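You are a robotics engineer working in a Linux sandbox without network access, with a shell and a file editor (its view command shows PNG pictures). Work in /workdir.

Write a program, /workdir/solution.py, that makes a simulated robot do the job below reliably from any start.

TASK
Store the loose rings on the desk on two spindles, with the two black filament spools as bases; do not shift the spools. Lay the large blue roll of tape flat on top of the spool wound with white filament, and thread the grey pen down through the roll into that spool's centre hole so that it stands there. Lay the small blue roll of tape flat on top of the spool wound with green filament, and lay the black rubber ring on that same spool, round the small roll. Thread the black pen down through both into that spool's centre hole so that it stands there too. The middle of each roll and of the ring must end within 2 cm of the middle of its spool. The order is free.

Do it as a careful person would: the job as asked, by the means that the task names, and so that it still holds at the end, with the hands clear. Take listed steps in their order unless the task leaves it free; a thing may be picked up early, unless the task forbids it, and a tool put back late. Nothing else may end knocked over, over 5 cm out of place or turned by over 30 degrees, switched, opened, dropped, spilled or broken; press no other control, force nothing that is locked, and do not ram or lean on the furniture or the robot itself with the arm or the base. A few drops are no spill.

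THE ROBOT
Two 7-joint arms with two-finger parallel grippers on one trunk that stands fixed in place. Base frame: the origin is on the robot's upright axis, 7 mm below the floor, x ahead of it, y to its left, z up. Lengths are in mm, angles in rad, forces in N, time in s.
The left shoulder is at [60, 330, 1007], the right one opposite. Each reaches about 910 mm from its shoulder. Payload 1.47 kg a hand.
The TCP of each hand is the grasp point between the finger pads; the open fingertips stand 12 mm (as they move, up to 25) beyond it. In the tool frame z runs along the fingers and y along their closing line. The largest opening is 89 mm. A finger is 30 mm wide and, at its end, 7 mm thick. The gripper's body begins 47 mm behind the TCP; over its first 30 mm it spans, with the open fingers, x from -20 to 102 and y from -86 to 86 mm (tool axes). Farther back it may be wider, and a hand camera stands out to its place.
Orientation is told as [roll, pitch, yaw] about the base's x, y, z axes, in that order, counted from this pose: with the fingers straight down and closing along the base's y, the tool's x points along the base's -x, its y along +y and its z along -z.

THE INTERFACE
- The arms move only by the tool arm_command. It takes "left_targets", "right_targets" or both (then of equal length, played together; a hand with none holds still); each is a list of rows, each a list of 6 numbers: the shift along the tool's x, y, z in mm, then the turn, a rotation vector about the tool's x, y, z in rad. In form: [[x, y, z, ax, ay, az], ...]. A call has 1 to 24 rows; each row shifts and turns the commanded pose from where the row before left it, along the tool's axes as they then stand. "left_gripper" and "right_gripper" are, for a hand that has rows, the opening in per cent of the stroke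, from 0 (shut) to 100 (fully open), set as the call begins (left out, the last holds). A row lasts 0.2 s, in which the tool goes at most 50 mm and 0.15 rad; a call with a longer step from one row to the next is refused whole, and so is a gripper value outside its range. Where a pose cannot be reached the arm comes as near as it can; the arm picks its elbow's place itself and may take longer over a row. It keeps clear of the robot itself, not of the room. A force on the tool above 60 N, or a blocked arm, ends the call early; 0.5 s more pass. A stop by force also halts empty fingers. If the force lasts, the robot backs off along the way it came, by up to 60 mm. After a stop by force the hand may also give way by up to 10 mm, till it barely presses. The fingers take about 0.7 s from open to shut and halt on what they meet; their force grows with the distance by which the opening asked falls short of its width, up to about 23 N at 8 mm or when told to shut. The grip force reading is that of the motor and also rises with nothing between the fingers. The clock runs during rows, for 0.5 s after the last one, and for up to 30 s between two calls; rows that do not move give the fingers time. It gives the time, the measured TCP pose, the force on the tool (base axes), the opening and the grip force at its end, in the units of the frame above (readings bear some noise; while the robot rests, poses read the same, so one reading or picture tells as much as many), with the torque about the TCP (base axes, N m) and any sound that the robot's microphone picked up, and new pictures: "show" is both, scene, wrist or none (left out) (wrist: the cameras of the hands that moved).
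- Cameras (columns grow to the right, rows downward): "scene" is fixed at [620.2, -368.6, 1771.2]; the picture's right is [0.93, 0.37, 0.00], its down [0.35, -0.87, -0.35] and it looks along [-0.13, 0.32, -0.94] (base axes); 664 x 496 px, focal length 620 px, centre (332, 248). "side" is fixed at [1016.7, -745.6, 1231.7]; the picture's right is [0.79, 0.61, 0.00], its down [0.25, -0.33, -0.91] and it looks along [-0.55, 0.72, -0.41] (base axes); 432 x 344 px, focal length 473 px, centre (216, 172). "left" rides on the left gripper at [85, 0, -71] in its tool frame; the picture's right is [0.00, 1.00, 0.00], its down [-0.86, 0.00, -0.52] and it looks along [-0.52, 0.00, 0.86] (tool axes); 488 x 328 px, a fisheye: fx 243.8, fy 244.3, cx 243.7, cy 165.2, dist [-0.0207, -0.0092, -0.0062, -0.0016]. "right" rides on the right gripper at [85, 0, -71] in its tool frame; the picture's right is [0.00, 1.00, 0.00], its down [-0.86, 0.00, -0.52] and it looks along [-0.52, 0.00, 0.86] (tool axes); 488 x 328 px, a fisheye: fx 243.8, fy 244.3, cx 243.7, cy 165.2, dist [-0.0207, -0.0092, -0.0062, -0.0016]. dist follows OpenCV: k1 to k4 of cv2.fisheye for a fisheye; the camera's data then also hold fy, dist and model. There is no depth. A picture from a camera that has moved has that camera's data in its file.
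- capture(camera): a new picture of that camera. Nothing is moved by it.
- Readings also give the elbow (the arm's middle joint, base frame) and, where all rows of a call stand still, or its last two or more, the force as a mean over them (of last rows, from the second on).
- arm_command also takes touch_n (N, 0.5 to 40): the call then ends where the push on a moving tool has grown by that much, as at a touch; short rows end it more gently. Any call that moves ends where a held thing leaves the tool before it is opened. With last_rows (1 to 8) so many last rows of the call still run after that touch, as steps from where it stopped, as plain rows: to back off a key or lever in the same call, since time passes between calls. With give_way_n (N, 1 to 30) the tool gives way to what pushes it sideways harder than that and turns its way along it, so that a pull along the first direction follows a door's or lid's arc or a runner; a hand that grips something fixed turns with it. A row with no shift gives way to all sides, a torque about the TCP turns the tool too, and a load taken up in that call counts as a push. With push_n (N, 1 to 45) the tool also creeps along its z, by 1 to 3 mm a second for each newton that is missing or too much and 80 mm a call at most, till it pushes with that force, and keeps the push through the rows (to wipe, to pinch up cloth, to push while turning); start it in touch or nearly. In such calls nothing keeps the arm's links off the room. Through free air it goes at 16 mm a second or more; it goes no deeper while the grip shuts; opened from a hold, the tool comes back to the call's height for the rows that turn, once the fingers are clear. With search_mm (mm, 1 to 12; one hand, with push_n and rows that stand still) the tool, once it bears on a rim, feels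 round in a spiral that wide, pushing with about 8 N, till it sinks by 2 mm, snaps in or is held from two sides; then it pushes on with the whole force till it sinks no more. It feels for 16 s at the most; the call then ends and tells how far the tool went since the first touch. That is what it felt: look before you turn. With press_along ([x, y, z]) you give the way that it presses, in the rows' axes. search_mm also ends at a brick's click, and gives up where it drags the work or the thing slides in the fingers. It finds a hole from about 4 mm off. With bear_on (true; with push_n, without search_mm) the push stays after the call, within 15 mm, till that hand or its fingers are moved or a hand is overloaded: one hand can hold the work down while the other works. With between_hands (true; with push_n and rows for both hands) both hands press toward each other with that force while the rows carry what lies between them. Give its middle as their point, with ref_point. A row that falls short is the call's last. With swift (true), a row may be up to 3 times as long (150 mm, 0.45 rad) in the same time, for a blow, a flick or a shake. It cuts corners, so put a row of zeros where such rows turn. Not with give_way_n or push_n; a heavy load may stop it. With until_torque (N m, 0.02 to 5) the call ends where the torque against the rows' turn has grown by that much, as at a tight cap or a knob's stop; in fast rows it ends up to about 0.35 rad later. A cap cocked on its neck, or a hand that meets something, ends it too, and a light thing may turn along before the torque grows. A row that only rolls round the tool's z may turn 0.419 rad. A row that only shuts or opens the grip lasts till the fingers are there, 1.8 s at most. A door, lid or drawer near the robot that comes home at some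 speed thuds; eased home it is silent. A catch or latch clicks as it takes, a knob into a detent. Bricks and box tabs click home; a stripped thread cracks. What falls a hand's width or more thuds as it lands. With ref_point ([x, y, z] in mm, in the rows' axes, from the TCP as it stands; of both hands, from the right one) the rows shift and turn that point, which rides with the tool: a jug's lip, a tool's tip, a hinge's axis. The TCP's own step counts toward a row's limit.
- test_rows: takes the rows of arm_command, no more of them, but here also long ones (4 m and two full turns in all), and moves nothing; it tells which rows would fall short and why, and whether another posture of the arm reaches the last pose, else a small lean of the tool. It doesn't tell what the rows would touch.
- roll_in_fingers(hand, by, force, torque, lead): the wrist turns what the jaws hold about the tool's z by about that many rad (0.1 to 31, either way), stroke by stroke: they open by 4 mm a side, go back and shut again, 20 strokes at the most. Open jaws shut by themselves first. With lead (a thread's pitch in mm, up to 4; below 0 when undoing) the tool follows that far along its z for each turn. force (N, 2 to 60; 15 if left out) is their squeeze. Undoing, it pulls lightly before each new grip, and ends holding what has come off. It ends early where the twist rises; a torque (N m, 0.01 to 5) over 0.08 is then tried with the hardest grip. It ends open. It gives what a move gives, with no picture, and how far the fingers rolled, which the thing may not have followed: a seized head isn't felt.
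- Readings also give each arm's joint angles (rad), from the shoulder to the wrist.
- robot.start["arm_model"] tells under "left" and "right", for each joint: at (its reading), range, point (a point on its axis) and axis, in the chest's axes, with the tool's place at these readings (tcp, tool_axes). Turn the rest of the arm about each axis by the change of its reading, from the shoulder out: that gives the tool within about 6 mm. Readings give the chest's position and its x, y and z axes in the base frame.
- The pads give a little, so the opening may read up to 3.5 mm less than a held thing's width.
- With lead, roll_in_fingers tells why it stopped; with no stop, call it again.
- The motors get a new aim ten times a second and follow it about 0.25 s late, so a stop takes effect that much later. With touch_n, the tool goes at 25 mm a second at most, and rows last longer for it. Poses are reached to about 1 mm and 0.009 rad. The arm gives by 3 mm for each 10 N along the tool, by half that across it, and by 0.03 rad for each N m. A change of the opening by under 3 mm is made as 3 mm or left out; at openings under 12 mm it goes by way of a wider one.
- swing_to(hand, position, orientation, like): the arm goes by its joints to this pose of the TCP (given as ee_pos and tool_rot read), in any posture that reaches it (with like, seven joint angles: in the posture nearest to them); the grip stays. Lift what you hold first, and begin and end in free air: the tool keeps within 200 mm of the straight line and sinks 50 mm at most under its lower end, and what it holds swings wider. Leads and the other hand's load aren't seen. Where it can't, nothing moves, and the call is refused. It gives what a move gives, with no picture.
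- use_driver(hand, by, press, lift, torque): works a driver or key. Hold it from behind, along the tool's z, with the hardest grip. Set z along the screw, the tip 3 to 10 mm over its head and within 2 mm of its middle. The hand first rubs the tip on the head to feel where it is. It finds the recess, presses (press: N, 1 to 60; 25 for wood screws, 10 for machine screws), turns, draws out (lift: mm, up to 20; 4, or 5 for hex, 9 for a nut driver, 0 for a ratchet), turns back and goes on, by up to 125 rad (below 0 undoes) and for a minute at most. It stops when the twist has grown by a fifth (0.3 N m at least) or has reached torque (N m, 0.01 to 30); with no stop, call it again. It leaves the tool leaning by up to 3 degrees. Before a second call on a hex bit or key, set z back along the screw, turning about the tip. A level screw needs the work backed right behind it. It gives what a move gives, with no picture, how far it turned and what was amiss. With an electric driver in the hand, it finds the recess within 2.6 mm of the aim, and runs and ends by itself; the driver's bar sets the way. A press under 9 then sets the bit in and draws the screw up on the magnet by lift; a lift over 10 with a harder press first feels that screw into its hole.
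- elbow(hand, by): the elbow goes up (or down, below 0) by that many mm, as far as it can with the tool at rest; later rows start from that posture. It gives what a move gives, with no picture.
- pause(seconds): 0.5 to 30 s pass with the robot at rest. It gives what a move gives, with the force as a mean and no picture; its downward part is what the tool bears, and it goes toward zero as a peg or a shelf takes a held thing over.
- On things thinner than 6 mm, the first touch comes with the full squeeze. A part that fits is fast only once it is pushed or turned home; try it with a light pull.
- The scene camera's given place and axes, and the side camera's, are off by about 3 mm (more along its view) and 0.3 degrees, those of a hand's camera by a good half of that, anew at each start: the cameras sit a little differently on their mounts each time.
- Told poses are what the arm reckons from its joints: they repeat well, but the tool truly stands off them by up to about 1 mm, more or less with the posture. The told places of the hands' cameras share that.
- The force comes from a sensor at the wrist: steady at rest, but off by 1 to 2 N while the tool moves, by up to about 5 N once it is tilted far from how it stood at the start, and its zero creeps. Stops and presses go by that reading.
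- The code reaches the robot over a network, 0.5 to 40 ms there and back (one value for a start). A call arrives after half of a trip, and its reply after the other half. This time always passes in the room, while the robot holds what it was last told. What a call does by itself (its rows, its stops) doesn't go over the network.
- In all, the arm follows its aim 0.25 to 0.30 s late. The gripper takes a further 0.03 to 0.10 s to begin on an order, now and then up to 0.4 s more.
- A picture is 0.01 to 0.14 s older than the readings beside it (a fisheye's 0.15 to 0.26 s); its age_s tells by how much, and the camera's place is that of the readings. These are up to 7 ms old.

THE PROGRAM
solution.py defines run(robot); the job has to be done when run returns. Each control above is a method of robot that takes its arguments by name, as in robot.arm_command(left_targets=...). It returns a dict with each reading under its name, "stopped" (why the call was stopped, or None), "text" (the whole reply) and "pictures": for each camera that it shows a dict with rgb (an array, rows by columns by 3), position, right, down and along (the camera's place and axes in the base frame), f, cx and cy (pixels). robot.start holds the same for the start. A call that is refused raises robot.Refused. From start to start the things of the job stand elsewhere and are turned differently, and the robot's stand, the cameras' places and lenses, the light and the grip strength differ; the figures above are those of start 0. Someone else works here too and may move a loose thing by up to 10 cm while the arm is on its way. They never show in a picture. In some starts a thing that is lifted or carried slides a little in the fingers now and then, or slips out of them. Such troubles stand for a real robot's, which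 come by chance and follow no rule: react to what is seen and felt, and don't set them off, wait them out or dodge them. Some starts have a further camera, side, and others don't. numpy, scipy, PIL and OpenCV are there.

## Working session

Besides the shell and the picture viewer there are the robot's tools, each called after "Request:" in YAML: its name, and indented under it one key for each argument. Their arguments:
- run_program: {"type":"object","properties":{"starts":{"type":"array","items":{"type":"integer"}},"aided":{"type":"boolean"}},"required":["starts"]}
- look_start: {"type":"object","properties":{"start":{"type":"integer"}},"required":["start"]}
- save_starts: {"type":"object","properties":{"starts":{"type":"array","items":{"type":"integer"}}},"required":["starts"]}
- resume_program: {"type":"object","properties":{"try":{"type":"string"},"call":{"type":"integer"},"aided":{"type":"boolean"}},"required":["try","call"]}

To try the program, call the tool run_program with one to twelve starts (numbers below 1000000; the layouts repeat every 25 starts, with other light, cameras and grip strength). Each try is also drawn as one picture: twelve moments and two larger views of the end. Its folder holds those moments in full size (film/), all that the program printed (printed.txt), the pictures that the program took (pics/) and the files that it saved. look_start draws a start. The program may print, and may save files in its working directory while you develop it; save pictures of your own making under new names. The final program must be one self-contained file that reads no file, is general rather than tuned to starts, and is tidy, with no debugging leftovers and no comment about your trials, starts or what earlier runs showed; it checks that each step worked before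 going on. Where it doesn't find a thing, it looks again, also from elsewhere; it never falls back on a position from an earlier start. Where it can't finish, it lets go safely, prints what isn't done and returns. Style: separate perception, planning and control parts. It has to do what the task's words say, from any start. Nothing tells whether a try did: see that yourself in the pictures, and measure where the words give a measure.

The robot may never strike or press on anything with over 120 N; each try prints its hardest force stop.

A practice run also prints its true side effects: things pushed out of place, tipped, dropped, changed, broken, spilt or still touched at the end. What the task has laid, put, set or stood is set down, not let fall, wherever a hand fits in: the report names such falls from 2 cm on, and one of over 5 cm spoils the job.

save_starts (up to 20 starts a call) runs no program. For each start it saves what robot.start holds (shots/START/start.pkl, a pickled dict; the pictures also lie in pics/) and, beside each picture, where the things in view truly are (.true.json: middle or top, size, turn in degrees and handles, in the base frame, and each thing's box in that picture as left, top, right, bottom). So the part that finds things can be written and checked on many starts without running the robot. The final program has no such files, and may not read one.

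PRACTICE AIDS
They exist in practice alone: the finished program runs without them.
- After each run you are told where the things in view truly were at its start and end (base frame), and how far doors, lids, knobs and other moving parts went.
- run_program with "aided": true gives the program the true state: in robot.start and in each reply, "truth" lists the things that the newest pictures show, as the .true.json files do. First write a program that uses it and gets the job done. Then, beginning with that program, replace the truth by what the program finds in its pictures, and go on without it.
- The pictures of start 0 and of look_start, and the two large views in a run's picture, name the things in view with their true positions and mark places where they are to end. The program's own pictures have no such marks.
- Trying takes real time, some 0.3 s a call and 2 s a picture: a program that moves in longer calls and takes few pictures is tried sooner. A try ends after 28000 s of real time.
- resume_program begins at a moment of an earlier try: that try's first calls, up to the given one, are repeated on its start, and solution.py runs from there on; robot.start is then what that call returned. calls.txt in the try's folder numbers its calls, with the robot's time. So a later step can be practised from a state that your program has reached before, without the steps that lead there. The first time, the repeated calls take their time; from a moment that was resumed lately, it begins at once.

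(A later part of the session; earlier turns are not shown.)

```bash
cd /workdir && ls && ls src dev runs && cat src/0_model.py
```

```text
dev
pics
runs
shots
solution.py
src
start0
dev:
base.py
desk.pkl
e1.py
e2.py
e3.py
fake.py
kin0.py
rec.py
room0.py
stubjob.py

runs:
002_start0
003_start0
004_start0
005_start0
005_start4
006_start1
006_start11
006_start12
006_start13
006_start2
006_start3
006_start5
006_start7
007_start3

src:
0_model.py
2_planning.py
3_control.py
"""Stores two rolls of tape and a rubber ring on two filament spools, with a pen as each spindle.

The parts, in order: the model of the workplace, perception, planning, control and the job.
Lengths are in mm and angles in rad; a pose is a 4 x 4 matrix in the base frame.
"""
from dataclasses import dataclass, field, replace
from functools import lru_cache
from itertools import product

import cv2
import numpy as np
from scipy import ndimage
from scipy.optimize import least_squares
from scipy.spatial.distance import cdist
from scipy.spatial.transform import Rotation

# ======================================================================================
# Model of the workplace
# ======================================================================================

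HANDS = ("left", "right")
UP = np.array([0.0, 0.0, 1.0])
FINGERS_DOWN = np.diag([-1.0, 1.0, -1.0])


@dataclass(frozen=True)
class Shape:
    """A round body: the radii of its bore and its outside, its length, its edges' radius."""
    inner: float
    outer: float
    length: float
    rounding: float = 0.0


WHITE_SPOOL, GREEN_SPOOL = "white spool", "green spool"
LARGE_ROLL, SMALL_ROLL, RING = "large roll", "small roll", "rubber ring"
GREY_PEN, BLACK_PEN, TOY = "grey pen", "black pen", "red toy"
SPOOLS = (WHITE_SPOOL, GREEN_SPOOL)
PENS = (GREY_PEN, BLACK_PEN)
SPOOL_SHAPE = Shape(15.0, 60.0, 40.0)
PEN_SHAPE = Shape(0.0, 4.6, 140.0)
SHAPES = {
    WHITE_SPOOL: SPOOL_SHAPE, GREEN_SPOOL: SPOOL_SHAPE, GREY_PEN: PEN_SHAPE, BLACK_PEN: PEN_SHAPE,
    LARGE_ROLL: Shape(38.0, 56.0, 25.0), SMALL_ROLL: Shape(16.0, 31.0, 19.0),
    RING: Shape(49.5, 69.5, 20.0, 10.0), TOY: Shape(0.0, 30.0, 54.0),
}
# What goes on which spool, in working order: the pens come last, as they stand in the way.
BASE_OF = {RING: GREEN_SPOOL, SMALL_ROLL: GREEN_SPOOL, LARGE_ROLL: WHITE_SPOOL,
           BLACK_PEN: GREEN_SPOOL, GREY_PEN: WHITE_SPOOL}

USUAL_DESK_HEIGHT = 740.0
DESK_DEPTH = 550.0
WORK_AREA_LENGTH = 500.0
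# Keep-out boxes round the fittings, in the frame of the desk as it is found in the pictures:
# along the desk from its free end, forward from its back edge, up from its top.
KEEP_OUT = {
    "wall": ((-3000, -3000, -800), (3000, -12, 2000)),
    "clothes": ((-3000, -100, 150), (-240, 45, 2000)),
    "keyboard": ((508, 335, 0), (850, 475, 20)),
    "computer": ((512, 70, 0), (670, 210, 55)),
    "monitor": ((580, 110, 50), (1300, 230, 520)),
    "chair back": ((520, 780, -800), (1400, 1500, 400)),
}


class Setback(Exception):
    """A step did not work out; the job looks again and may try anew."""


def unit(vectors):
    return vectors / np.maximum(np.linalg.norm(vectors, axis=-1, keepdims=True), 1e-9)


def turn(axis, angle):
    """The rotation matrix about a unit axis; several angles give several matrices."""
    x, y, z = axis
    cross = np.array([[0.0, -z, y], [z, 0.0, -x], [-y, x, 0.0]])
    angle = np.asarray(angle, float)[..., None, None]
    return np.eye(3) + np.sin(angle) * cross + (1 - np.cos(angle)) * (cross @ cross)


def angle_between(a, b):
    return float(np.arccos(np.clip(a @ b, -1.0, 1.0)))


def across(axis):
    """Two unit vectors that are square to the axis and to each other."""
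    first = unit(np.cross(axis, [0.0, 1.0, 0.0] if abs(axis[2]) > 0.7 else UP))
    return first, np.cross(axis, first)


def spokes(axis, count):
    """Unit vectors spread evenly round an axis."""
    first, second = across(axis)
    angles = np.arange(count)[:, None] * 2 * np.pi / count
    return np.cos(angles) * first + np.sin(angles) * second


def make_pose(rotation, position):
    pose = np.zeros(np.shape(rotation)[:-2] + (4, 4))
    pose[..., :3, :3], pose[..., :3, 3], pose[..., 3, 3] = rotation, position, 1.0
    return pose


def shifted(pose, shift):
    return make_pose(pose[..., :3, :3], pose[..., :3, 3] + shift)


def apply(pose, points):
    """Carries points (N x 3) out of a pose's frame; several poses give several sets."""
    return points @ np.swapaxes(pose[..., :3, :3], -1, -2) + pose[..., None, :3, 3]


def pose_step(start, end):
    """The shift and the rotation vector that lead from one pose to another, in the first's axes."""
    step = np.linalg.inv(start) @ end
    return step[:3, 3], Rotation.from_matrix(step[:3, :3]).as_rotvec()


def straight_line(start, end, stride, twist, eased=False):
    """Poses from start (left out) to end, at most stride mm and twist rad apart."""
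    shift, spin = pose_step(start, end)
    steps = max(np.linalg.norm(shift) / stride, np.linalg.norm(spin) / twist)
    count = max(1, int(np.ceil(steps * (1.5 if eased else 1.0))))
    share = np.arange(1, count + 1)[:, None] / count
    if eased:
        share = share ** 2 * (3 - 2 * share)
    return start @ make_pose(Rotation.from_rotvec(share * spin).as_matrix(), share * shift)


@dataclass(frozen=True, eq=False)
class Thing:
    """A thing at a place. A held or standing pen's axis points from its foot to its head."""
    name: str
    centre: np.ndarray
    axis: np.ndarray

    @property
    def shape(self):
        return SHAPES[self.name]

    @property
    def top(self):
        return self.centre + self.axis * self.shape.length / 2

    @property
    def foot(self):
        return self.centre - self.axis * self.shape.length / 2

    @property
    def tilt(self):
        return float(np.arccos(min(1.0, abs(self.axis[2]))))

    def moved(self, pose):
        return Thing(self.name, pose[:3, :3] @ self.centre + pose[:3, 3], pose[:3, :3] @ self.axis)

    def distance(self, points):
        """The distance of points from the surface, below zero inside."""
        shape, offset = self.shape, points - self.centre
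        height = offset @ self.axis
        radius = np.sqrt(np.maximum(np.einsum("...i,...i", offset, offset) - height ** 2, 0.0))
        sideways = radius - shape.outer
        if shape.inner:
            sideways = np.maximum(sideways, shape.inner - radius)
        a, b = sideways + shape.rounding, np.abs(height) - shape.length / 2 + shape.rounding
        outside = np.hypot(np.maximum(a, 0.0), np.maximum(b, 0.0))
        return outside + np.minimum(np.maximum(a, b), 0.0) - shape.rounding

    def balls(self):
        """Centres and radii of balls that fill the thing."""
        shape = self.shape
        if not shape.inner:
            return np.linspace(self.foot, self.top, 15), np.full(15, shape.outer)
        centres = self.centre + spokes(self.axis, 24) * (shape.inner + shape.outer) / 2
        return centres, np.full(24, shape.length / 2)


@dataclass
class Desk:
    """The desk top: the back corner of its free end, and its axes (rows: along, forward, up)."""
    corner: np.ndarray
    axes: np.ndarray

    @property
    def height(self):
        return self.corner[2]

    def from_base(self, points):
        return (points - self.corner) @ self.axes.T

    def to_base(self, points):
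        return np.asarray(points, float) @ self.axes + self.corner

    def inset(self, points):
        """How far inside the top's edges points lie."""
        along, forward, _ = np.moveaxis(self.from_base(points), -1, 0)
        return np.minimum(along, np.minimum(forward, DESK_DEPTH - forward))


@dataclass
class World:
    """What is known of the workplace at the moment."""
    desk: Desk
    things: dict = field(default_factory=dict)

    def note(self, thing):
        self.things[thing.name] = thing

    def others(self, *names):
        return [thing for name, thing in self.things.items() if name not in names]

    def set_desk_height(self, height):
        rise = UP * (height - self.desk.height)
        self.desk.corner = self.desk.corner + rise
        for thing in self.others():
            self.note(replace(thing, centre=thing.centre + rise))

    def goal(self, name):
        """The thing as it is to end."""
        spool = self.things[BASE_OF[name]]
        rest = spool.foot if name in PENS else spool.top
        return Thing(name, rest + UP * SHAPES[name].length / 2, UP)
```

```bash
cd /workdir && cat src/2_planning.py
```

```text
# ======================================================================================
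# Planning
# ======================================================================================

FULL_OPENING = 89.0
FINGER_WIDTH = 30.0
JOINT_MARGIN = 0.08
LEAST_ELBOW_BEND = 0.62
LEAST_WRIST_BEND = 0.3
TRAVEL_MARGIN = 25.0
CARRY_MARGIN = 12.0
WORK_MARGIN = 2.5
APPROACH_HEIGHT = 35.0
LOOK_DISTANCE = 85.0


@dataclass(frozen=True)
class Grip:
    """Openings on a thing, before it and after it, and the fingertips' height over its underside."""
    width: float
    before: tuple
    after: float
    floor_gap: float


PEN_GRIP = Grip(9.2, (28.0, 18.0), 26.0, 0.7)
GRIPS = {RING: Grip(20.0, (42.0, 27.0), 28.0, 1.5), LARGE_ROLL: Grip(18.0, (42.0, 30.0), 32.0, 5.0),
         SMALL_ROLL: Grip(62.0, (84.0, 70.0), 69.0, 6.0), GREY_PEN: PEN_GRIP, BLACK_PEN: PEN_GRIP}


class Kinematics:
    """The geometry of one arm; every method takes a stack of postures or poses."""

    def __init__(self, model, chest):
        self.at = np.array(model["at"])
        self.points = np.array(model["point"]) + chest
        self.axes = unit(np.array(model["axis"]))
        tool_axes = Rotation.from_matrix(np.array(model["tool_axes"]).T).as_matrix()
        self.tool = make_pose(tool_axes, np.array(model["tcp"]) + chest)
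        self.low, self.high = (np.array(model["range"]) + [JOINT_MARGIN, -JOINT_MARGIN]).T
        self.low[3], self.low[5] = LEAST_ELBOW_BEND, LEAST_WRIST_BEND
        self.shoulder = self.points[0]

    def forward(self, joints):
        """The tool's poses, and a point on each joint's axis and that axis."""
        rotation, offset = np.tile(np.eye(3), (len(joints), 1, 1)), np.zeros((len(joints), 3))
        points, axes = [], []
        for point, axis, angle in zip(self.points, self.axes, (joints - self.at).T):
            points.append(rotation @ point + offset)
            axes.append(rotation @ axis)
            rotation = rotation @ turn(axis, angle)
            offset = points[-1] - rotation @ point
        return make_pose(rotation, offset) @ self.tool, np.stack(points, 1), np.stack(axes, 1)

    def pose(self, posture):
        return self.forward(posture[None])[0][0]

    def _step(self, joints, goals, damping, locked=()):
        """The least joint motion towards the goals, and how far off these are (m and rad)."""
        poses, points, axes = self.forward(joints)
        spin = goals[:, :3, :3] @ np.swapaxes(poses[:, :3, :3], 1, 2)
        error = np.c_[(goals[:, :3, 3] - poses[:, :3, 3]) / 1000, Rotation.from_matrix(spin).as_rotvec()]
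        effect = np.concatenate([np.cross(axes, poses[:, None, :3, 3] - points) / 1000, axes], 2)
        effect[:, list(locked)] = 0.0
        normal = np.swapaxes(effect, 1, 2) @ effect + damping * np.eye(6)
        return (effect @ np.linalg.solve(normal, error[..., None]))[..., 0], np.linalg.norm(error, axis=1)

    def slack(self, joints):
        """How far postures are from the nearest joint limit."""
        return np.minimum(joints - self.low, self.high - joints).min(-1)

    def solve(self, goals, swivel=0.0):
        """Elbow-up postures for the poses, and which of them are usable."""
        reach = goals[:, :3, 3] - 250.0 * goals[:, :3, 2] - self.shoulder
        joints = np.tile([0.0, 0.3, swivel, 1.7, 0.0, 1.15, 0.0], (len(goals), 1))
        joints[:, 0] = np.arctan2(reach[:, 1], reach[:, 0]) * np.sign(self.axes[0, 2])
        poses, _, axes = self.forward(joints)
        have, want = poses[:, :3, 1], goals[:, :3, 1]
        joints[:, 6] = np.arctan2((np.cross(have, want) * axes[:, 6]).sum(1), (have * want).sum(1))
        for damping in np.geomspace(1e-2, 1e-6, 18):
            step, error = self._step(joints, goals, damping, locked=[2])
            joints += step / np.maximum(1.0, np.abs(step).max(1, keepdims=True) / 0.4)
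        joints = (joints + np.pi) % (2 * np.pi) - np.pi
        return joints, (error < 5e-4) & (self.slack(joints) > 0)

    def follow(self, posture, waypoints):
        """The postures that the arm takes on straight lines through the poses; None if it cannot."""
        track, start = [posture], self.pose(posture)
        least_slack = min(0.0, self.slack(posture)) - 0.02
        for waypoint in waypoints:
            for goal in straight_line(start, waypoint, 14.0, 0.08):
                joints = track[-1][None]
                for _ in range(2):
                    step, error = self._step(joints, goal[None], 1e-6)
                    joints = joints + step
                jump = np.abs(joints[0] - track[-1]).max()
                if error[0] > 0.02 or jump > 0.3 or self.slack(joints[0]) < least_slack:
                    return None
                track.append(joints[0])
            start = waypoint
        return np.array(track)

    def balls(self, joints):
        """The tool's poses, and centres and radii of balls that enclose the links."""
        poses, points, _ = self.forward(joints)
        shoulder, elbow, wrist = points[:, 1], points[:, 3], points[:, 5]
        centres = np.concatenate([np.linspace(shoulder, elbow, 4, axis=1),
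                                  np.linspace(elbow, wrist, 6, axis=1)[:, 1:]], 1)
        return poses, centres, np.full(centres.shape[1], 85.0)


def fingertip_reach(opening):
    """How far the fingertips stand beyond the TCP: they swing on links of 55 mm."""
    return float(np.sqrt(55.0 ** 2 - (opening / 2 - 9.0) ** 2) - 30.0)


@lru_cache(maxsize=None)
def hand_balls(opening):
    """The hand's outline in the tool frame: centres, radii, and which belong to the fingers."""
    half, tip = opening / 2, fingertip_reach(opening)
    profile = ((0, 0), (7, 0), (7, 6), (12, 12), (12, 22), (13, 33), (16, 45))
    fingers = [(x, side * (half + out), tip - back, 0.0)
               for side, x, (out, back) in product((-1, 1), np.linspace(-15, 15, 5), profile)]
    knuckles = ((half + 20, tip - 55), (half + 28, tip - 62), (48 + 0.34 * opening, -34 - 0.32 * opening))
    rest = [(x, side * y, z, 8.0) for side, x, (y, z) in product((-1, 1), (-6, 6), knuckles)]
    for z, depth in zip(np.linspace(-57, -141, 7), np.linspace(19, 29, 7)):
        rest += [(x, y, z, 11.0) for x, y in product((-depth, depth), np.linspace(-42, 42, 7))]
        rest += [(0.0, y, z, 12.0) for y in (-42, 0, 42)]
    rest += [(-54, y, z, 7.0) for y, z in product((-12, 0, 12), np.linspace(-80, -116, 4))]
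    rest += [(92, 0, -81, 21.0), (70, 0, -95, 10.0), (52, 0, -107, 10.0)]
    rest += [(0, 0, z, 52.0) for z in (-165, -205, -245)]
    balls = np.array(fingers + rest, float)
    return balls[:, :3], balls[:, 3], np.arange(len(balls)) < len(fingers)


def lowest_fingertip(pose, opening):
    centres, _, is_finger = hand_balls(opening)
    tips = apply(pose, centres[is_finger])
    return tips[tips[:, 2].argmin()]


def pinch_pose(point, closing, down, lean, depth, width):
    """The pose whose pads meet at a point, the fingertips reaching depth below it.

    The hand leans about its closing line; a lean above zero raises the camera's side.
    """
    ahead, slant = np.cross(closing, down), max(abs(lean), 1e-6)
    rotation = np.c_[ahead, closing, down] @ turn((0.0, 1.0, 0.0), lean)
    behind = depth * np.tan(slant)
    before = min(depth / np.tan(slant), FINGER_WIDTH / np.cos(slant) - behind)
    side = 1.0 if lean >= 0 else -1.0
    corner = point + down * depth - side * ahead * (before - behind) / 2
    return make_pose(rotation, corner - rotation @ [-side * FINGER_WIDTH / 2, 0.0, fingertip_reach(width)])


def way_out(pose, rise=APPROACH_HEIGHT):
    """The poses just over a work pose and farther back, from where the hand camera sees the work."""
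    above = shifted(pose, UP * rise)
    return above, shifted(above, -LOOK_DISTANCE * pose[..., :3, 2])


@dataclass(frozen=True, eq=False)
class Grasp:
    """A way to take a thing; hand and posture (at the look pose) are filled in by the planner."""
    thing: Thing
    pose: np.ndarray
    opening: float
    cost: float
    hand: str = None
    posture: np.ndarray = None

    @property
    def held(self):
        """The thing in the tool frame."""
        return self.thing.moved(np.linalg.inv(self.pose))


def ring_grasps(thing):
    """Grasps by the wall, or right across a thing that fits between the fingers."""
    shape, grip = thing.shape, GRIPS[thing.name]
    radius = 0.0 if 2 * shape.outer < FULL_OPENING else (shape.inner + shape.outer) / 2
    depth = shape.length / 2 - grip.floor_gap
    leans = np.radians([0, 10, -10, 20, -20, 28, 35, 42])
    for spoke, side, lean in product(spokes(thing.axis, 24), (1, -1) if radius else (1,), leans):
        pose = pinch_pose(thing.centre + radius * spoke, side * spoke, -thing.axis, lean, depth, grip.width)
        for rank, opening in enumerate(grip.before):
            yield Grasp(thing, pose, opening, 3.0 * abs(lean) + 1.5 * rank)


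def pen_grasps(pen, leans, offsets):
    """Grasps at offsets from the middle towards either end, with the hand leaning over that end."""
    depth = pen.shape.outer - PEN_GRIP.floor_gap
    for sign, (lean_rank, lean), (offset_rank, offset) in product((1, -1), enumerate(leans), enumerate(offsets)):
        axis = sign * pen.axis
        down = -unit(UP - axis * axis[2])
        pose = pinch_pose(pen.centre + offset * axis, np.cross(axis, down), down, lean, depth, PEN_GRIP.width)
        for rank, opening in enumerate(PEN_GRIP.before):
            yield Grasp(replace(pen, axis=axis), pose, opening, 0.4 * lean_rank + 0.4 * offset_rank + 1.5 * rank)


def set_down_poses(held, goal):
    """The tool poses that bring a held thing to its goal, turned every way about the vertical."""
    if goal.tilt > 1.0:
        level = FINGERS_DOWN
    else:
        level = Rotation.align_vectors([UP], [FINGERS_DOWN @ held.axis])[0].as_matrix() @ FINGERS_DOWN
    rotations = turn(UP, np.radians(np.arange(0, 360, 10))) @ level
    return make_pose(rotations, goal.centre - rotations @ held.centre)


def crowding(clearance):
    """The cost of passing close to something."""
    return 4.0 * np.clip(1 - clearance / 22.0, 0.0, None) ** 2


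class Planner:
    """Chooses grasps, set-down poses and ways that are in reach and clear of everything known."""

    def __init__(self, world, arms):
        self.world, self.arms = world, arms

    def gaps(self, centres, radii, ignore=(), may_touch_desk=False):
        """For each set of balls, its distance from each obstacle."""
        local = self.world.desk.from_base(centres)
        distances = [np.where(may_touch_desk, np.inf, local[..., 2])]
        distances += [thing.distance(centres) for thing in self.world.others(*ignore)]
        for low, high in KEEP_OUT.values():
            outside = np.maximum(np.subtract(low, local), np.subtract(local, high))
            distances.append(np.maximum(np.maximum(outside[..., 0], outside[..., 1]), outside[..., 2]))
        return np.stack([(distance - radii).min(-1) for distance in distances], -1)

    def hand_clearance(self, poses, opening, ignore):
        """The hand's clearance at work, where the fingers are meant to come down to the desk."""
        centres, radii, is_finger = hand_balls(opening)
        return self.gaps(apply(poses, centres), radii, ignore, is_finger).min(-1)

    def _body(self, hand, track, opening):
        poses, centres, radii = self.arms[hand].kinematics.balls(track)
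        hand_centres, hand_radii, _ = hand_balls(round(opening))
        return np.concatenate([centres, apply(poses, hand_centres)], 1), np.r_[radii, hand_radii]

    def track_gaps(self, hand, track, opening, ignore=(), mind_other=True):
        """For each posture, the whole arm's distance from each obstacle and from the other arm."""
        centres, radii = self._body(hand, track, opening)
        gaps = self.gaps(centres, radii, ignore)
        if not mind_other:
            return gaps
        other = self.arms[other_hand(hand)]
        other_centres, other_radii = self._body(other.hand, other.posture[None], other.opening)
        between = [(cdist(own, other_centres[0]) - other_radii - radii[:, None]).min() for own in centres]
        return np.c_[gaps, between]

    @staticmethod
    def keeps_clear(gaps, margin):
        """Whether a way keeps the margin, or at least the distance that its two ends have."""
        return bool((gaps >= np.minimum(margin, np.minimum(gaps[0], gaps[-1]) - 1.5)).all())

    def route(self, hand, goal, opening):
        """Postures through which the empty arm can swing to a posture."""
        arm = self.arms[hand]
        start = arm.posture

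        def drawn_in(posture, share):
            folded = self.folded(hand, np.array([posture[0]]), posture[6])[0]
            return posture + share * (folded - posture)

        detours = [[], [drawn_in((start + goal) / 2, 0.4)], [drawn_in(start, 0.5)], [drawn_in(goal, 0.5)]]
        detours += [[drawn_in(start, share), drawn_in(goal, share)] for share in (0.5, 1.0)]
        ahead = [self.folded(hand, np.zeros(1), posture[6])[0] for posture in (start, goal)]
        detours += [ahead, [drawn_in(start, 1.0), *ahead, drawn_in(goal, 1.0)]]
        for margin, detour in product((TRAVEL_MARGIN, CARRY_MARGIN), detours):
            stops = [start, *detour, goal]
            legs = [np.linspace(a, b, 3 + int(np.abs((b - a) * [4, 4, 3, 3, 2, 2, 1]).max() / 0.15))
                    for a, b in zip(stops, stops[1:])]
            if self.keeps_clear(self.track_gaps(hand, np.concatenate(legs), opening), margin):
                return stops[1:]
        raise Setback(f"the {hand} arm has no clear way")

    def folded(self, hand, headings, roll):
        """Postures with the hand drawn in, high and pointing down, at these angles of the first joint."""
        kinematics = self.arms[hand].kinematics
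        pose = make_pose(turn(UP, np.pi) @ FINGERS_DOWN, kinematics.shoulder + [265.0, 0.0, 70.0])
        postures = np.tile(kinematics.solve(pose[None])[0], (len(headings), 1))
        postures[:, 0], postures[:, 6] = headings, roll
        return postures

    def parking(self, hand, eye):
        """A folded posture that is off the work area and out of a camera's sight of it."""
        headings = np.linspace(-1.7, 0.3, 21)
        postures = self.folded(hand, headings, self.arms[hand].posture[6])
        centres, radii = self._body(hand, postures, FULL_OPENING)
        area = self.world.desk.to_base(list(product(np.linspace(0, WORK_AREA_LENGTH, 6),
                                                    np.linspace(0, DESK_DEPTH, 6), [0.0])))
        sight = np.concatenate([*np.linspace(area, eye, 12), area + UP * 350.0])
        aside = np.array([(cdist(body, sight).min(1) - radii).min() for body in centres])
        room = self.gaps(centres, radii).min(1)
        return postures[np.argmax(np.minimum(aside, 130.0) + 3 * np.minimum(room, 70.0) - 20 * np.abs(headings))]

    def viewpoints(self, point, hands, slant, distance):
        """Pairs of hand and posture, the nearest first, whose camera looks at a point at a slant."""
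        options = []
        for hand in hands:
            arm = self.arms[hand]
            rotations = (turn(UP, np.radians(np.arange(0, 360, 15))) @ FINGERS_DOWN
                         @ turn((0.0, 1.0, 0.0), CAMERA_FREE_SIGHT - slant))
            sight = np.array([-np.sin(CAMERA_FREE_SIGHT), 0.0, np.cos(CAMERA_FREE_SIGHT)])
            postures, usable = arm.kinematics.solve(
                make_pose(rotations, point - rotations @ (CAMERA_PLACE + distance * sight)))
            if usable.any():
                postures = postures[usable]
                room = self.track_gaps(hand, postures, FULL_OPENING, mind_other=False).min(1)
                options += [(np.abs(posture - arm.posture).sum(), hand, posture)
                            for posture in postures[room > TRAVEL_MARGIN]]
        return [option[1:] for option in sorted(options, key=lambda option: option[0])]

    def grasp(self, grasps, goal, hands=HANDS, effort=0.08):
        """The best of the grasps from which the same hand can bring the thing to the goal, or None."""
        grasps = list(grasps)
        name = grasps[0].thing.name
        poses = np.array([grasp.pose for grasp in grasps])
        options = []
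        for hand, swivel in product(hands, (0.0, 0.5, -0.5) if name in PENS else (0.0,)):
            arm = self.arms[hand]
            at_work, work_usable = arm.kinematics.solve(poses, swivel)
            at_look, look_usable = arm.kinematics.solve(way_out(poses)[1], swivel)
            strain = 4.0 * np.clip(0.35 - arm.kinematics.slack(at_work), 0.0, None) + abs(swivel)
            strain += effort * np.abs(at_look - arm.posture).sum(1)
            options += [replace(grasps[i], hand=hand, posture=at_look[i], cost=grasps[i].cost + strain[i])
                        for i in np.flatnonzero(work_usable & look_usable)]
        best = None
        for option in sorted(options, key=lambda grasp: grasp.cost):
            bound = best.cost if best else np.inf
            if option.cost >= bound:
                break
            cost = option.cost + self._approach_cost(option)
            if cost >= bound:
                continue
            cost += min((extra for extra, _ in self._set_downs(option.hand, option.held, goal, option.posture)),
                        default=np.inf)
            if cost < bound and self._works_out(option, goal):
                best = replace(option, cost=cost)
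        return best

    def _approach_cost(self, grasp):
        above, look = way_out(grasp.pose)
        ignore = [grasp.thing.name] + [spool.name for spool in self.world.others()
                                       if spool.name in SPOOLS and rests_on(grasp.thing, spool)]
        poses = np.concatenate([straight_line(look, above, 30.0, 1.0), straight_line(above, grasp.pose, 12.0, 1.0)])
        clearance = self.hand_clearance(poses, grasp.opening, ignore).min()
        return crowding(clearance) if clearance > WORK_MARGIN else np.inf

    def _works_out(self, grasp, goal):
        track = self.arms[grasp.hand].kinematics.follow(grasp.posture, [way_out(grasp.pose)[0], grasp.pose])
        return (track is not None and self._links_clear(grasp.hand, track)
                and self.carry(grasp.hand, track[-1], grasp.held, goal) is not None)

    def _links_clear(self, hand, track):
        return self.gaps(*self.arms[hand].kinematics.balls(track)[1:]).min() > 0.0

    def _set_downs(self, hand, held, goal, posture):
        """Pairs of cost and tool pose for setting a held thing down, the best first."""
        kinematics = self.arms[hand].kinematics
        poses = set_down_poses(held, goal)
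        postures, usable = kinematics.solve(poses)
        if not usable.any():
            return []
        poses, postures = poses[usable], postures[usable]
        clearance = self.hand_clearance(poses, GRIPS[held.name].after, (held.name, BASE_OF[held.name]))
        costs = (crowding(clearance) - crowding(clearance.max()) + 0.15 * np.abs(postures - posture).sum(1)
                 + 4.0 * np.clip(0.35 - kinematics.slack(postures), 0.0, None))
        return [(costs[i], poses[i]) for i in np.argsort(costs) if clearance[i] > WORK_MARGIN]

    def hover_height(self, goal):
        """How far over its goal a thing is clear of what is stacked there."""
        tops = [thing.top[2] for thing in self.world.others(goal.name, *PENS)
                if np.linalg.norm((thing.centre - goal.centre)[:2]) < SPOOL_SHAPE.outer]
        return max([goal.foot[2], *tops]) - goal.foot[2] + CARRY_MARGIN + 8.0

    def carry(self, hand, posture, held, goal):
        """Poses that take a held thing to just over its goal, as low as is clear; or None."""
        kinematics = self.arms[hand].kinematics
        start, (centres, radii) = kinematics.pose(posture), held.balls()
        for _, final in self._set_downs(hand, held, goal, posture)[:8]:
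            hover = shifted(final, UP * self.hover_height(goal))
            level = max(hover[2, 3] - start[2, 3], 0.0)
            ways = [[shifted(start, UP * share * level), hover] for share in (0.3, 0.6, 1.0)]
            ways += [[shifted(start, UP * (level + extra)), shifted(hover, UP * extra), hover]
                     for extra in (30.0, 110.0)]
            for way in ways:
                track = kinematics.follow(posture, way)
                if track is None:
                    break
                gaps = np.c_[self.track_gaps(hand, track, GRIPS[held.name].width, [held.name], mind_other=False),
                             self.gaps(apply(kinematics.forward(track)[0], centres), radii, [held.name])]
                if self.keeps_clear(gaps, CARRY_MARGIN):
                    ending = kinematics.follow(track[-1], [final, *way_out(final)])
                    if ending is not None and self._links_clear(hand, ending):
                        return way
                    break
        return None


def other_hand(hand):
    return HANDS[1 - HANDS.index(hand)]


def rests_on(thing, spool):
    return (np.linalg.norm((thing.centre - spool.centre)[:2]) < spool.shape.outer
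            and thing.centre[2] > spool.top[2])
```

```bash
cd /workdir && cat src/3_control.py dev/stubjob.py dev/rec.py
```

```text
# ======================================================================================
# Control
# ======================================================================================

ROWS_PER_CALL = 24
STILL_ROW = [0.0] * 6


class Arm:
    """Moves one arm and keeps its latest readings and its commanded pose."""

    def __init__(self, robot, hand):
        self.robot, self.hand = robot, hand
        self.kinematics = Kinematics(robot.start["arm_model"][hand], np.array(robot.start["chest position"]))
        self._read(robot.start)
        self.aim = self.pose
        self.held = None

    def _read(self, reply):
        rotation = Rotation.from_euler("xyz", reply[f"{self.hand}_tool_rot"]).as_matrix() @ FINGERS_DOWN
        self.pose = make_pose(rotation, reply[f"{self.hand}_ee_pos"])
        self.posture = np.array(reply[f"{self.hand}_joint angles"])
        self.opening = reply[f"{self.hand}_width"]
        return reply["stopped"]

    def _command(self, rows, **options):
        return self._read(self.robot.arm_command(**{f"{self.hand}_targets": rows}, **options))

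    def _play(self, poses, **options):
        """Sends the tool through poses, a row each. Tells why it stopped early, if it did."""
        for first in range(0, len(poses), ROWS_PER_CALL):
            part = [self.aim, *poses[first:first + ROWS_PER_CALL]]
            stopped = self._command([np.concatenate(pose_step(a, b)).tolist() for a, b in zip(part, part[1:])],
                                    **options)
            self.aim = part[-1]
            if stopped:
                passed = np.concatenate([part[:1], *(straight_line(a, b, 0.2, 0.002) for a, b in zip(part, part[1:]))])
                nearest = passed[np.linalg.norm(passed[:, :3, 3] - self.pose[:3, 3], axis=1).argmin()]
                self.aim = self.pose if "measured one" in stopped else nearest
                return stopped
            shift, spin = pose_step(self.pose, self.aim)
            if np.linalg.norm(shift) > 6.0 or np.linalg.norm(spin) > 0.05:
                self.aim = self.pose
                return "it fell short"
        return None

    def glide(self, *waypoints, stride=45.0, twist=0.14):
        """Moves on straight lines through free air."""
        poses = np.concatenate([straight_line(a, b, stride, twist, eased=True)
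                                for a, b in zip((self.aim, *waypoints), waypoints)])
        stopped = self._play(poses)
        if stopped:
            raise Setback(f"the {self.hand} arm did not get through: {stopped}")

    def feel(self, goal, stride, force):
        """Moves towards a pose until it meets something. Tells whether it did."""
        return self._play(straight_line(self.aim, goal, stride, 0.03), touch_n=force) is not None

    def swing(self, posture, splits=2):
        """Moves by the joints; a swing that is refused as too wide is made in halves."""
        pose = self.kinematics.pose(posture)
        orientation = Rotation.from_matrix(pose[:3, :3] @ FINGERS_DOWN).as_euler("xyz")
        try:
            stopped = self._read(self.robot.swing_to(hand=self.hand, position=pose[:3, 3].tolist(),
                                                     orientation=orientation.tolist(), like=posture.tolist()))
        except self.robot.Refused as refusal:
            if not splits:
                raise Setback(f"the {self.hand} arm cannot swing there: {refusal}") from refusal
            self.swing((self.posture + posture) / 2, splits - 1)
            self.swing(posture, splits - 1)
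            return
        self.aim = self.pose if stopped else pose
        if stopped:
            raise Setback(f"the {self.hand} arm did not get through: {stopped}")

    def set_opening(self, opening):
        """Opens or shuts the fingers and waits until they rest."""
        for _ in range(3):
            before = self.opening
            self._command([STILL_ROW] * 2, **{f"{self.hand}_gripper": min(100.0, 100 * opening / FULL_OPENING)})
            if abs(self.opening - opening) < 1.5 or abs(self.opening - before) < 0.5:
                return

CAMERA_PLACE=np.array([85.,0,-71]); CAMERA_FREE_SIGHT=0.35
def truth_things(r):
    t=r['truth']; return [x for x in t if 'size' in x]
def run(robot):
    import pickle,time
    T=truth_things(robot.start)
    D=pickle.load(open('/workdir/dev/desk.pkl','rb'))
    import os; s=int(os.getcwd().split('start')[-1])%25
    O,u,v,z=D[s]; z=[t for t in T if t['name']=='pen'][0]['foot_top_z'][0]
    world=World(Desk(np.r_[O,z],np.array([[*u,0],[*v,0],[0,0,1.]])))
    def mk(name,t):
        a=np.radians(t['yaw']); c=np.array(t['centre'],float)
        if name in PENS and abs(c[2]-z-4.6)<1.5: c[2]=z+4.6
        return Thing(name,c,np.array([np.cos(a),np.sin(a),0]) if name in PENS else UP)
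    kind={RING:'ball stand',SMALL_ROLL:'insulating tape',LARGE_ROLL:'masking tape',GREY_PEN:'pen',BLACK_PEN:'pen',WHITE_SPOOL:'filament spool',GREEN_SPOOL:'filament spool'}
    def upd(r):
        T=truth_things(r)
        for n,k in kind.items():
            c=[t for t in T if t['name']==k]
            if n in PENS+SPOOLS:
                if len(c)==2: world.note(mk(n,c[n in(BLACK_PEN,GREEN_SPOOL)]))
            elif c: world.note(mk(n,c[0]))
    upd(robot.start); world.note(Thing(TOY,world.desk.to_base([267,98,27]),UP))
    arms={h:Arm(robot,h) for h in HANDS}; P=Planner(world,arms); eye=robot.start['pictures']['scene']['position']
    parked=set()
    def travel(h,q):
        for x in P.route(h,q,arms[h].opening): arms[h].swing(x)
    def park(h):
        if h not in parked: travel(h,P.parking(h,eye)); parked.add(h)
    def cap(c,tag):
        robot.tag=tag; upd(robot.capture(camera=c))
    for h in HANDS: park(h)
    cap('scene','survey')
    for sp in SPOOLS:
        h,q=P.viewpoints(world.things[sp].top,[x for x in HANDS if x not in parked] or HANDS,0.7,260)[0]
        park(other_hand(h)); parked.discard(h); travel(h,q); cap(h,'spool:'+sp)
    for name in BASE_OF:
      for attempt in range(3):
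       try:
        t0=time.time()
        def plan(hands=HANDS,effort=.08):
            th=world.things[name]
            gs=pen_grasps(th,np.radians([45,38,52,30,22,15]),(42,30,52)) if name in PENS else ring_grasps(th)
            return P.grasp(gs,world.goal(name),hands,effort)
        g=plan()
        if g is None: print(name,'NO PLAN'); break
        h=g.hand; arm=arms[h]; grip=GRIPS[name]
        print(name,h,'cost %.2f lean %.0f open %.0f plan %.1fs'%(g.cost,np.degrees(np.arcsin(g.pose[2,0])),g.opening,time.time()-t0))
        park(other_hand(h)); parked.discard(h); travel(h,g.posture); arm.set_opening(g.opening); cap(h,'look:'+name)
        if np.linalg.norm(world.things[name].centre-g.thing.centre)>3: print('moved'); continue
        above,look=way_out(g.pose); arm.glide(above)
        if arm.feel(shifted(g.pose,UP*4),5,4): print('early touch'); arm.glide(above,look); cap(h,'look:'+name); continue
        if grip.floor_gap<3:
            hit=arm.feel(shifted(g.pose,-UP*6),1,2); zz=lowest_fingertip(arm.pose,g.opening)[2]; print(' touch',hit,round(zz-z,1))
            arm.glide(shifted(g.pose,UP*(zz-z if hit else 0)))
        else: arm.glide(g.pose)
        arm.set_opening(0); w=arm.opening; held=g.thing.moved(np.linalg.inv(arm.pose)); cap(h,'gripped:'+name)
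        if w<grip.width-8: print('empty',w); arm.set_opening(g.opening); arm.glide(above,look); cap(h,'look:'+name); continue
        goal=world.goal(name); way=P.carry(h,arm.posture,held,goal)
        arm.glide(way[0],stride=25); cap(h,'lifted:'+name); arm.glide(*way[1:],stride=30,twist=.12); cap(h,'hover:'+name)
        if name in PENS and 'side' in robot.start['pictures']: cap('side','hover:'+name)
        print(' w',w,arm.opening,'held err',(world.things[name].centre-held.moved(arm.pose).centre).round(1))
        final=shifted(way[-1],-UP*P.hover_height(goal))
        hit=arm.feel(shifted(final,UP*5),3,3) or arm.feel(shifted(final,-UP*6),1,2.5)
        print(' set',hit,(arm.pose[:3,3]-final[:3,3]).round(1))
        arm.set_opening(grip.after); arm.glide(*way_out(arm.aim),stride=25); cap(h,'placed:'+name)
        print(' result',(world.things[name].centre-goal.centre).round(1)); 
        if name in PENS: world.note(goal)
        kind.pop(name) if name in PENS else 0
        break
       except Setback as e:
        print(name,'SETBACK',e); cap(h,'lost:'+name); arm.set_opening(50); park(h); cap('scene','lost:'+name)
    for h in HANDS: park(h)
    cap('scene','end')


# ---- development recorder ----
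class _Rec:
    def __init__(s,robot):
        s._r=robot; s.start=robot.start; s.Refused=robot.Refused; s.tag=''; s.log=[('start','',{},robot.start)]
    def __getattr__(s,n):
        f=getattr(s._r,n)
        def g(**k):
            import sys
            fr=sys._getframe(1); st=[]
            while fr and len(st)<7: st.append(fr.f_code.co_name); fr=fr.f_back
            r=f(**k); s.log.append((n,s.tag or '<'.join(st),k,r)); s.tag=''
            return r
        return g
_run=run
def run(robot):
    import pickle
    r=_Rec(robot)
    try: _run(r)
    finally: pickle.dump(r.log,open('log.pkl','wb'))
```

```bash
cd /workdir && cat dev/room0.py dev/fake.py
```

```text
import pickle,json,numpy as np,cv2
from scipy import ndimage as ndi
def proj(p,X):
    d=X-p['position']; z=d@p['along']
    return np.stack([p['cx']+p['f']*(d@p['right'])/z,p['cy']+p['f']*(d@p['down'])/z],-1)
def truth(s):
    seen={}
    for c in ['scene','left','right','side']:
        try: T=json.load(open(f'shots/{s}/pics/000_{c}.true.json'))['things']
        except: continue
        for t in T: seen[(t['name'],tuple(t['centre']))]=t
    return list(seen.values())
if __name__=='__main__':
  out={};ims=[]
  for s in range(15):
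    S=pickle.load(open(f'shots/{s}/start.pkl','rb')); p=S['pictures']['scene']; T=truth(s)
    ob=[t for t in T if t['name'] in('pen','filament spool','masking tape','insulating tape','ball stand')]
    z=[t for t in ob if t['name']=='pen'][0]['foot_top_z'][0]; C=np.array([t['centre'][:2] for t in ob]); c=C.mean(0)
    g=np.arange(-520,520,2.); X,Y=np.meshgrid(g+c[0],g+c[1]); uv=proj(p,np.dstack([X,Y,X*0+z])).astype(np.float32)
    im=np.log(cv2.remap(p['rgb'].astype(np.float32),uv,None,cv2.INTER_LINEAR,borderMode=cv2.BORDER_REPLICATE)+8)
    ok=(uv[...,0]>2)&(uv[...,0]<661)&(uv[...,1]>2)&(uv[...,1]<493)
    f=cv2.GaussianBlur(im[...,0]*1.5-im[...,2]*.6-im[...,1]*.6,(0,0),1.2)
    gy,gx=np.gradient(f); m=np.hypot(gx,gy); sel=(m>0.008)&ok
    P=np.c_[X[sel],Y[sel]]; G=np.c_[gx[sel],gy[sel]]/(m[sel]+0.01)[:,None]
    best=(-1,)
    for a in np.radians(np.arange(-90,30,.25)):
        u=np.array([np.cos(a),np.sin(a)]); v=np.array([u[1],-u[0]]); sc=0;o=[]
        for n in (u,v,-v):
            lo=(C@n).min(); H,e=np.histogram(P@n,np.arange(lo-250,lo,2),weights=np.clip(G@n,0,1)**4); H=ndi.gaussian_filter1d(H,1)
            sc+=H.max(); o.append(e[H.argmax()]+1)
        if sc>best[0]: best=(sc,a,u,v,o)
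    sc,a,u,v,o=best; O=u*o[0]+v*o[1]; out[s]=(O,u,v,z)
    D=lambda t:tuple(int(x) for x in ((np.array(t['centre'][:2])-O)@np.c_[u,v]))
    print(s,round(np.degrees(a),1),'W',round(-o[2]-o[1]),'robot',D({'centre':[0,0]}),' '.join(t['name'][:4]+str(D(t)).replace(' ','') for t in sorted(T,key=lambda t:t['name']) if 'key' not in t['name'] or 'esc' in t['name']))
    U,V=np.meshgrid(np.arange(-50,1150,2.5),np.arange(-150,650,2.5)); W=O+U[...,None]*u+V[...,None]*v
    ims.append(cv2.remap(p['rgb'],proj(p,np.dstack([W,U*0+z])).astype(np.float32),None,cv2.INTER_LINEAR))
  pickle.dump(out,open('dev/desk.pkl','wb'))
  ims.append(ims[0]*0)
  m=np.vstack([np.hstack(ims[i:i+4]) for i in (0,4,8,12)])
  cv2.imwrite('/tmp/ma.png',(255*(m/255.)**0.65).astype(np.uint8)[:,:,::-1])
# kinematic stand-in for the robot, to check planning offline
import sys,pickle,json,os,numpy as np
sys.path.insert(0,'/workdir'); sys.path.insert(0,'/workdir/dev')
import solution as S
from scipy.spatial.transform import Rotation
class Fake:
    class Refused(Exception): pass
    def __init__(s,n):
        s.start=pickle.load(open(f'/workdir/shots/{n}/start.pkl','rb'))
        s.start['truth']=json.load(open(f'/workdir/shots/{n}/pics/000_scene.true.json'))['things']
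        s.st=dict(s.start); s.k={h:S.Kinematics(s.start['arm_model'][h],np.array(s.start['chest position'])) for h in S.HANDS}
    def put(s,h,q):
        T=s.k[h].pose(np.array(q)); s.st.update({h+'_joint angles':list(q),h+'_ee_pos':T[:3,3],h+'_tool_rot':Rotation.from_matrix(T[:3,:3]@S.FINGERS_DOWN).as_euler('xyz')}); return dict(s.st)
    def swing_to(s,hand,like,**k): return s.put(hand,like)
    def capture(s,camera): return s.st
    def arm_command(s,**k):
        h='left' if 'left_targets' in k else 'right'; q=np.array(s.st[h+'_joint angles']); T=s.k[h].pose(q); W=[]
        if h+'_gripper' in k: s.st[h+'_width']=k[h+'_gripper']*.89 or 60
        for r in k[h+'_targets']: T=T@S.make_pose(Rotation.from_rotvec(r[3:]).as_matrix(),r[:3]); W.append(T)
        return s.put(h,s.k[h].follow(q,W)[-1])
for n in map(int,sys.argv[1:]):
    os.makedirs(f'/tmp/f/start{n}',exist_ok=True); os.chdir(f'/tmp/f/start{n}'); print('==',n); S._run(Fake(n))
```

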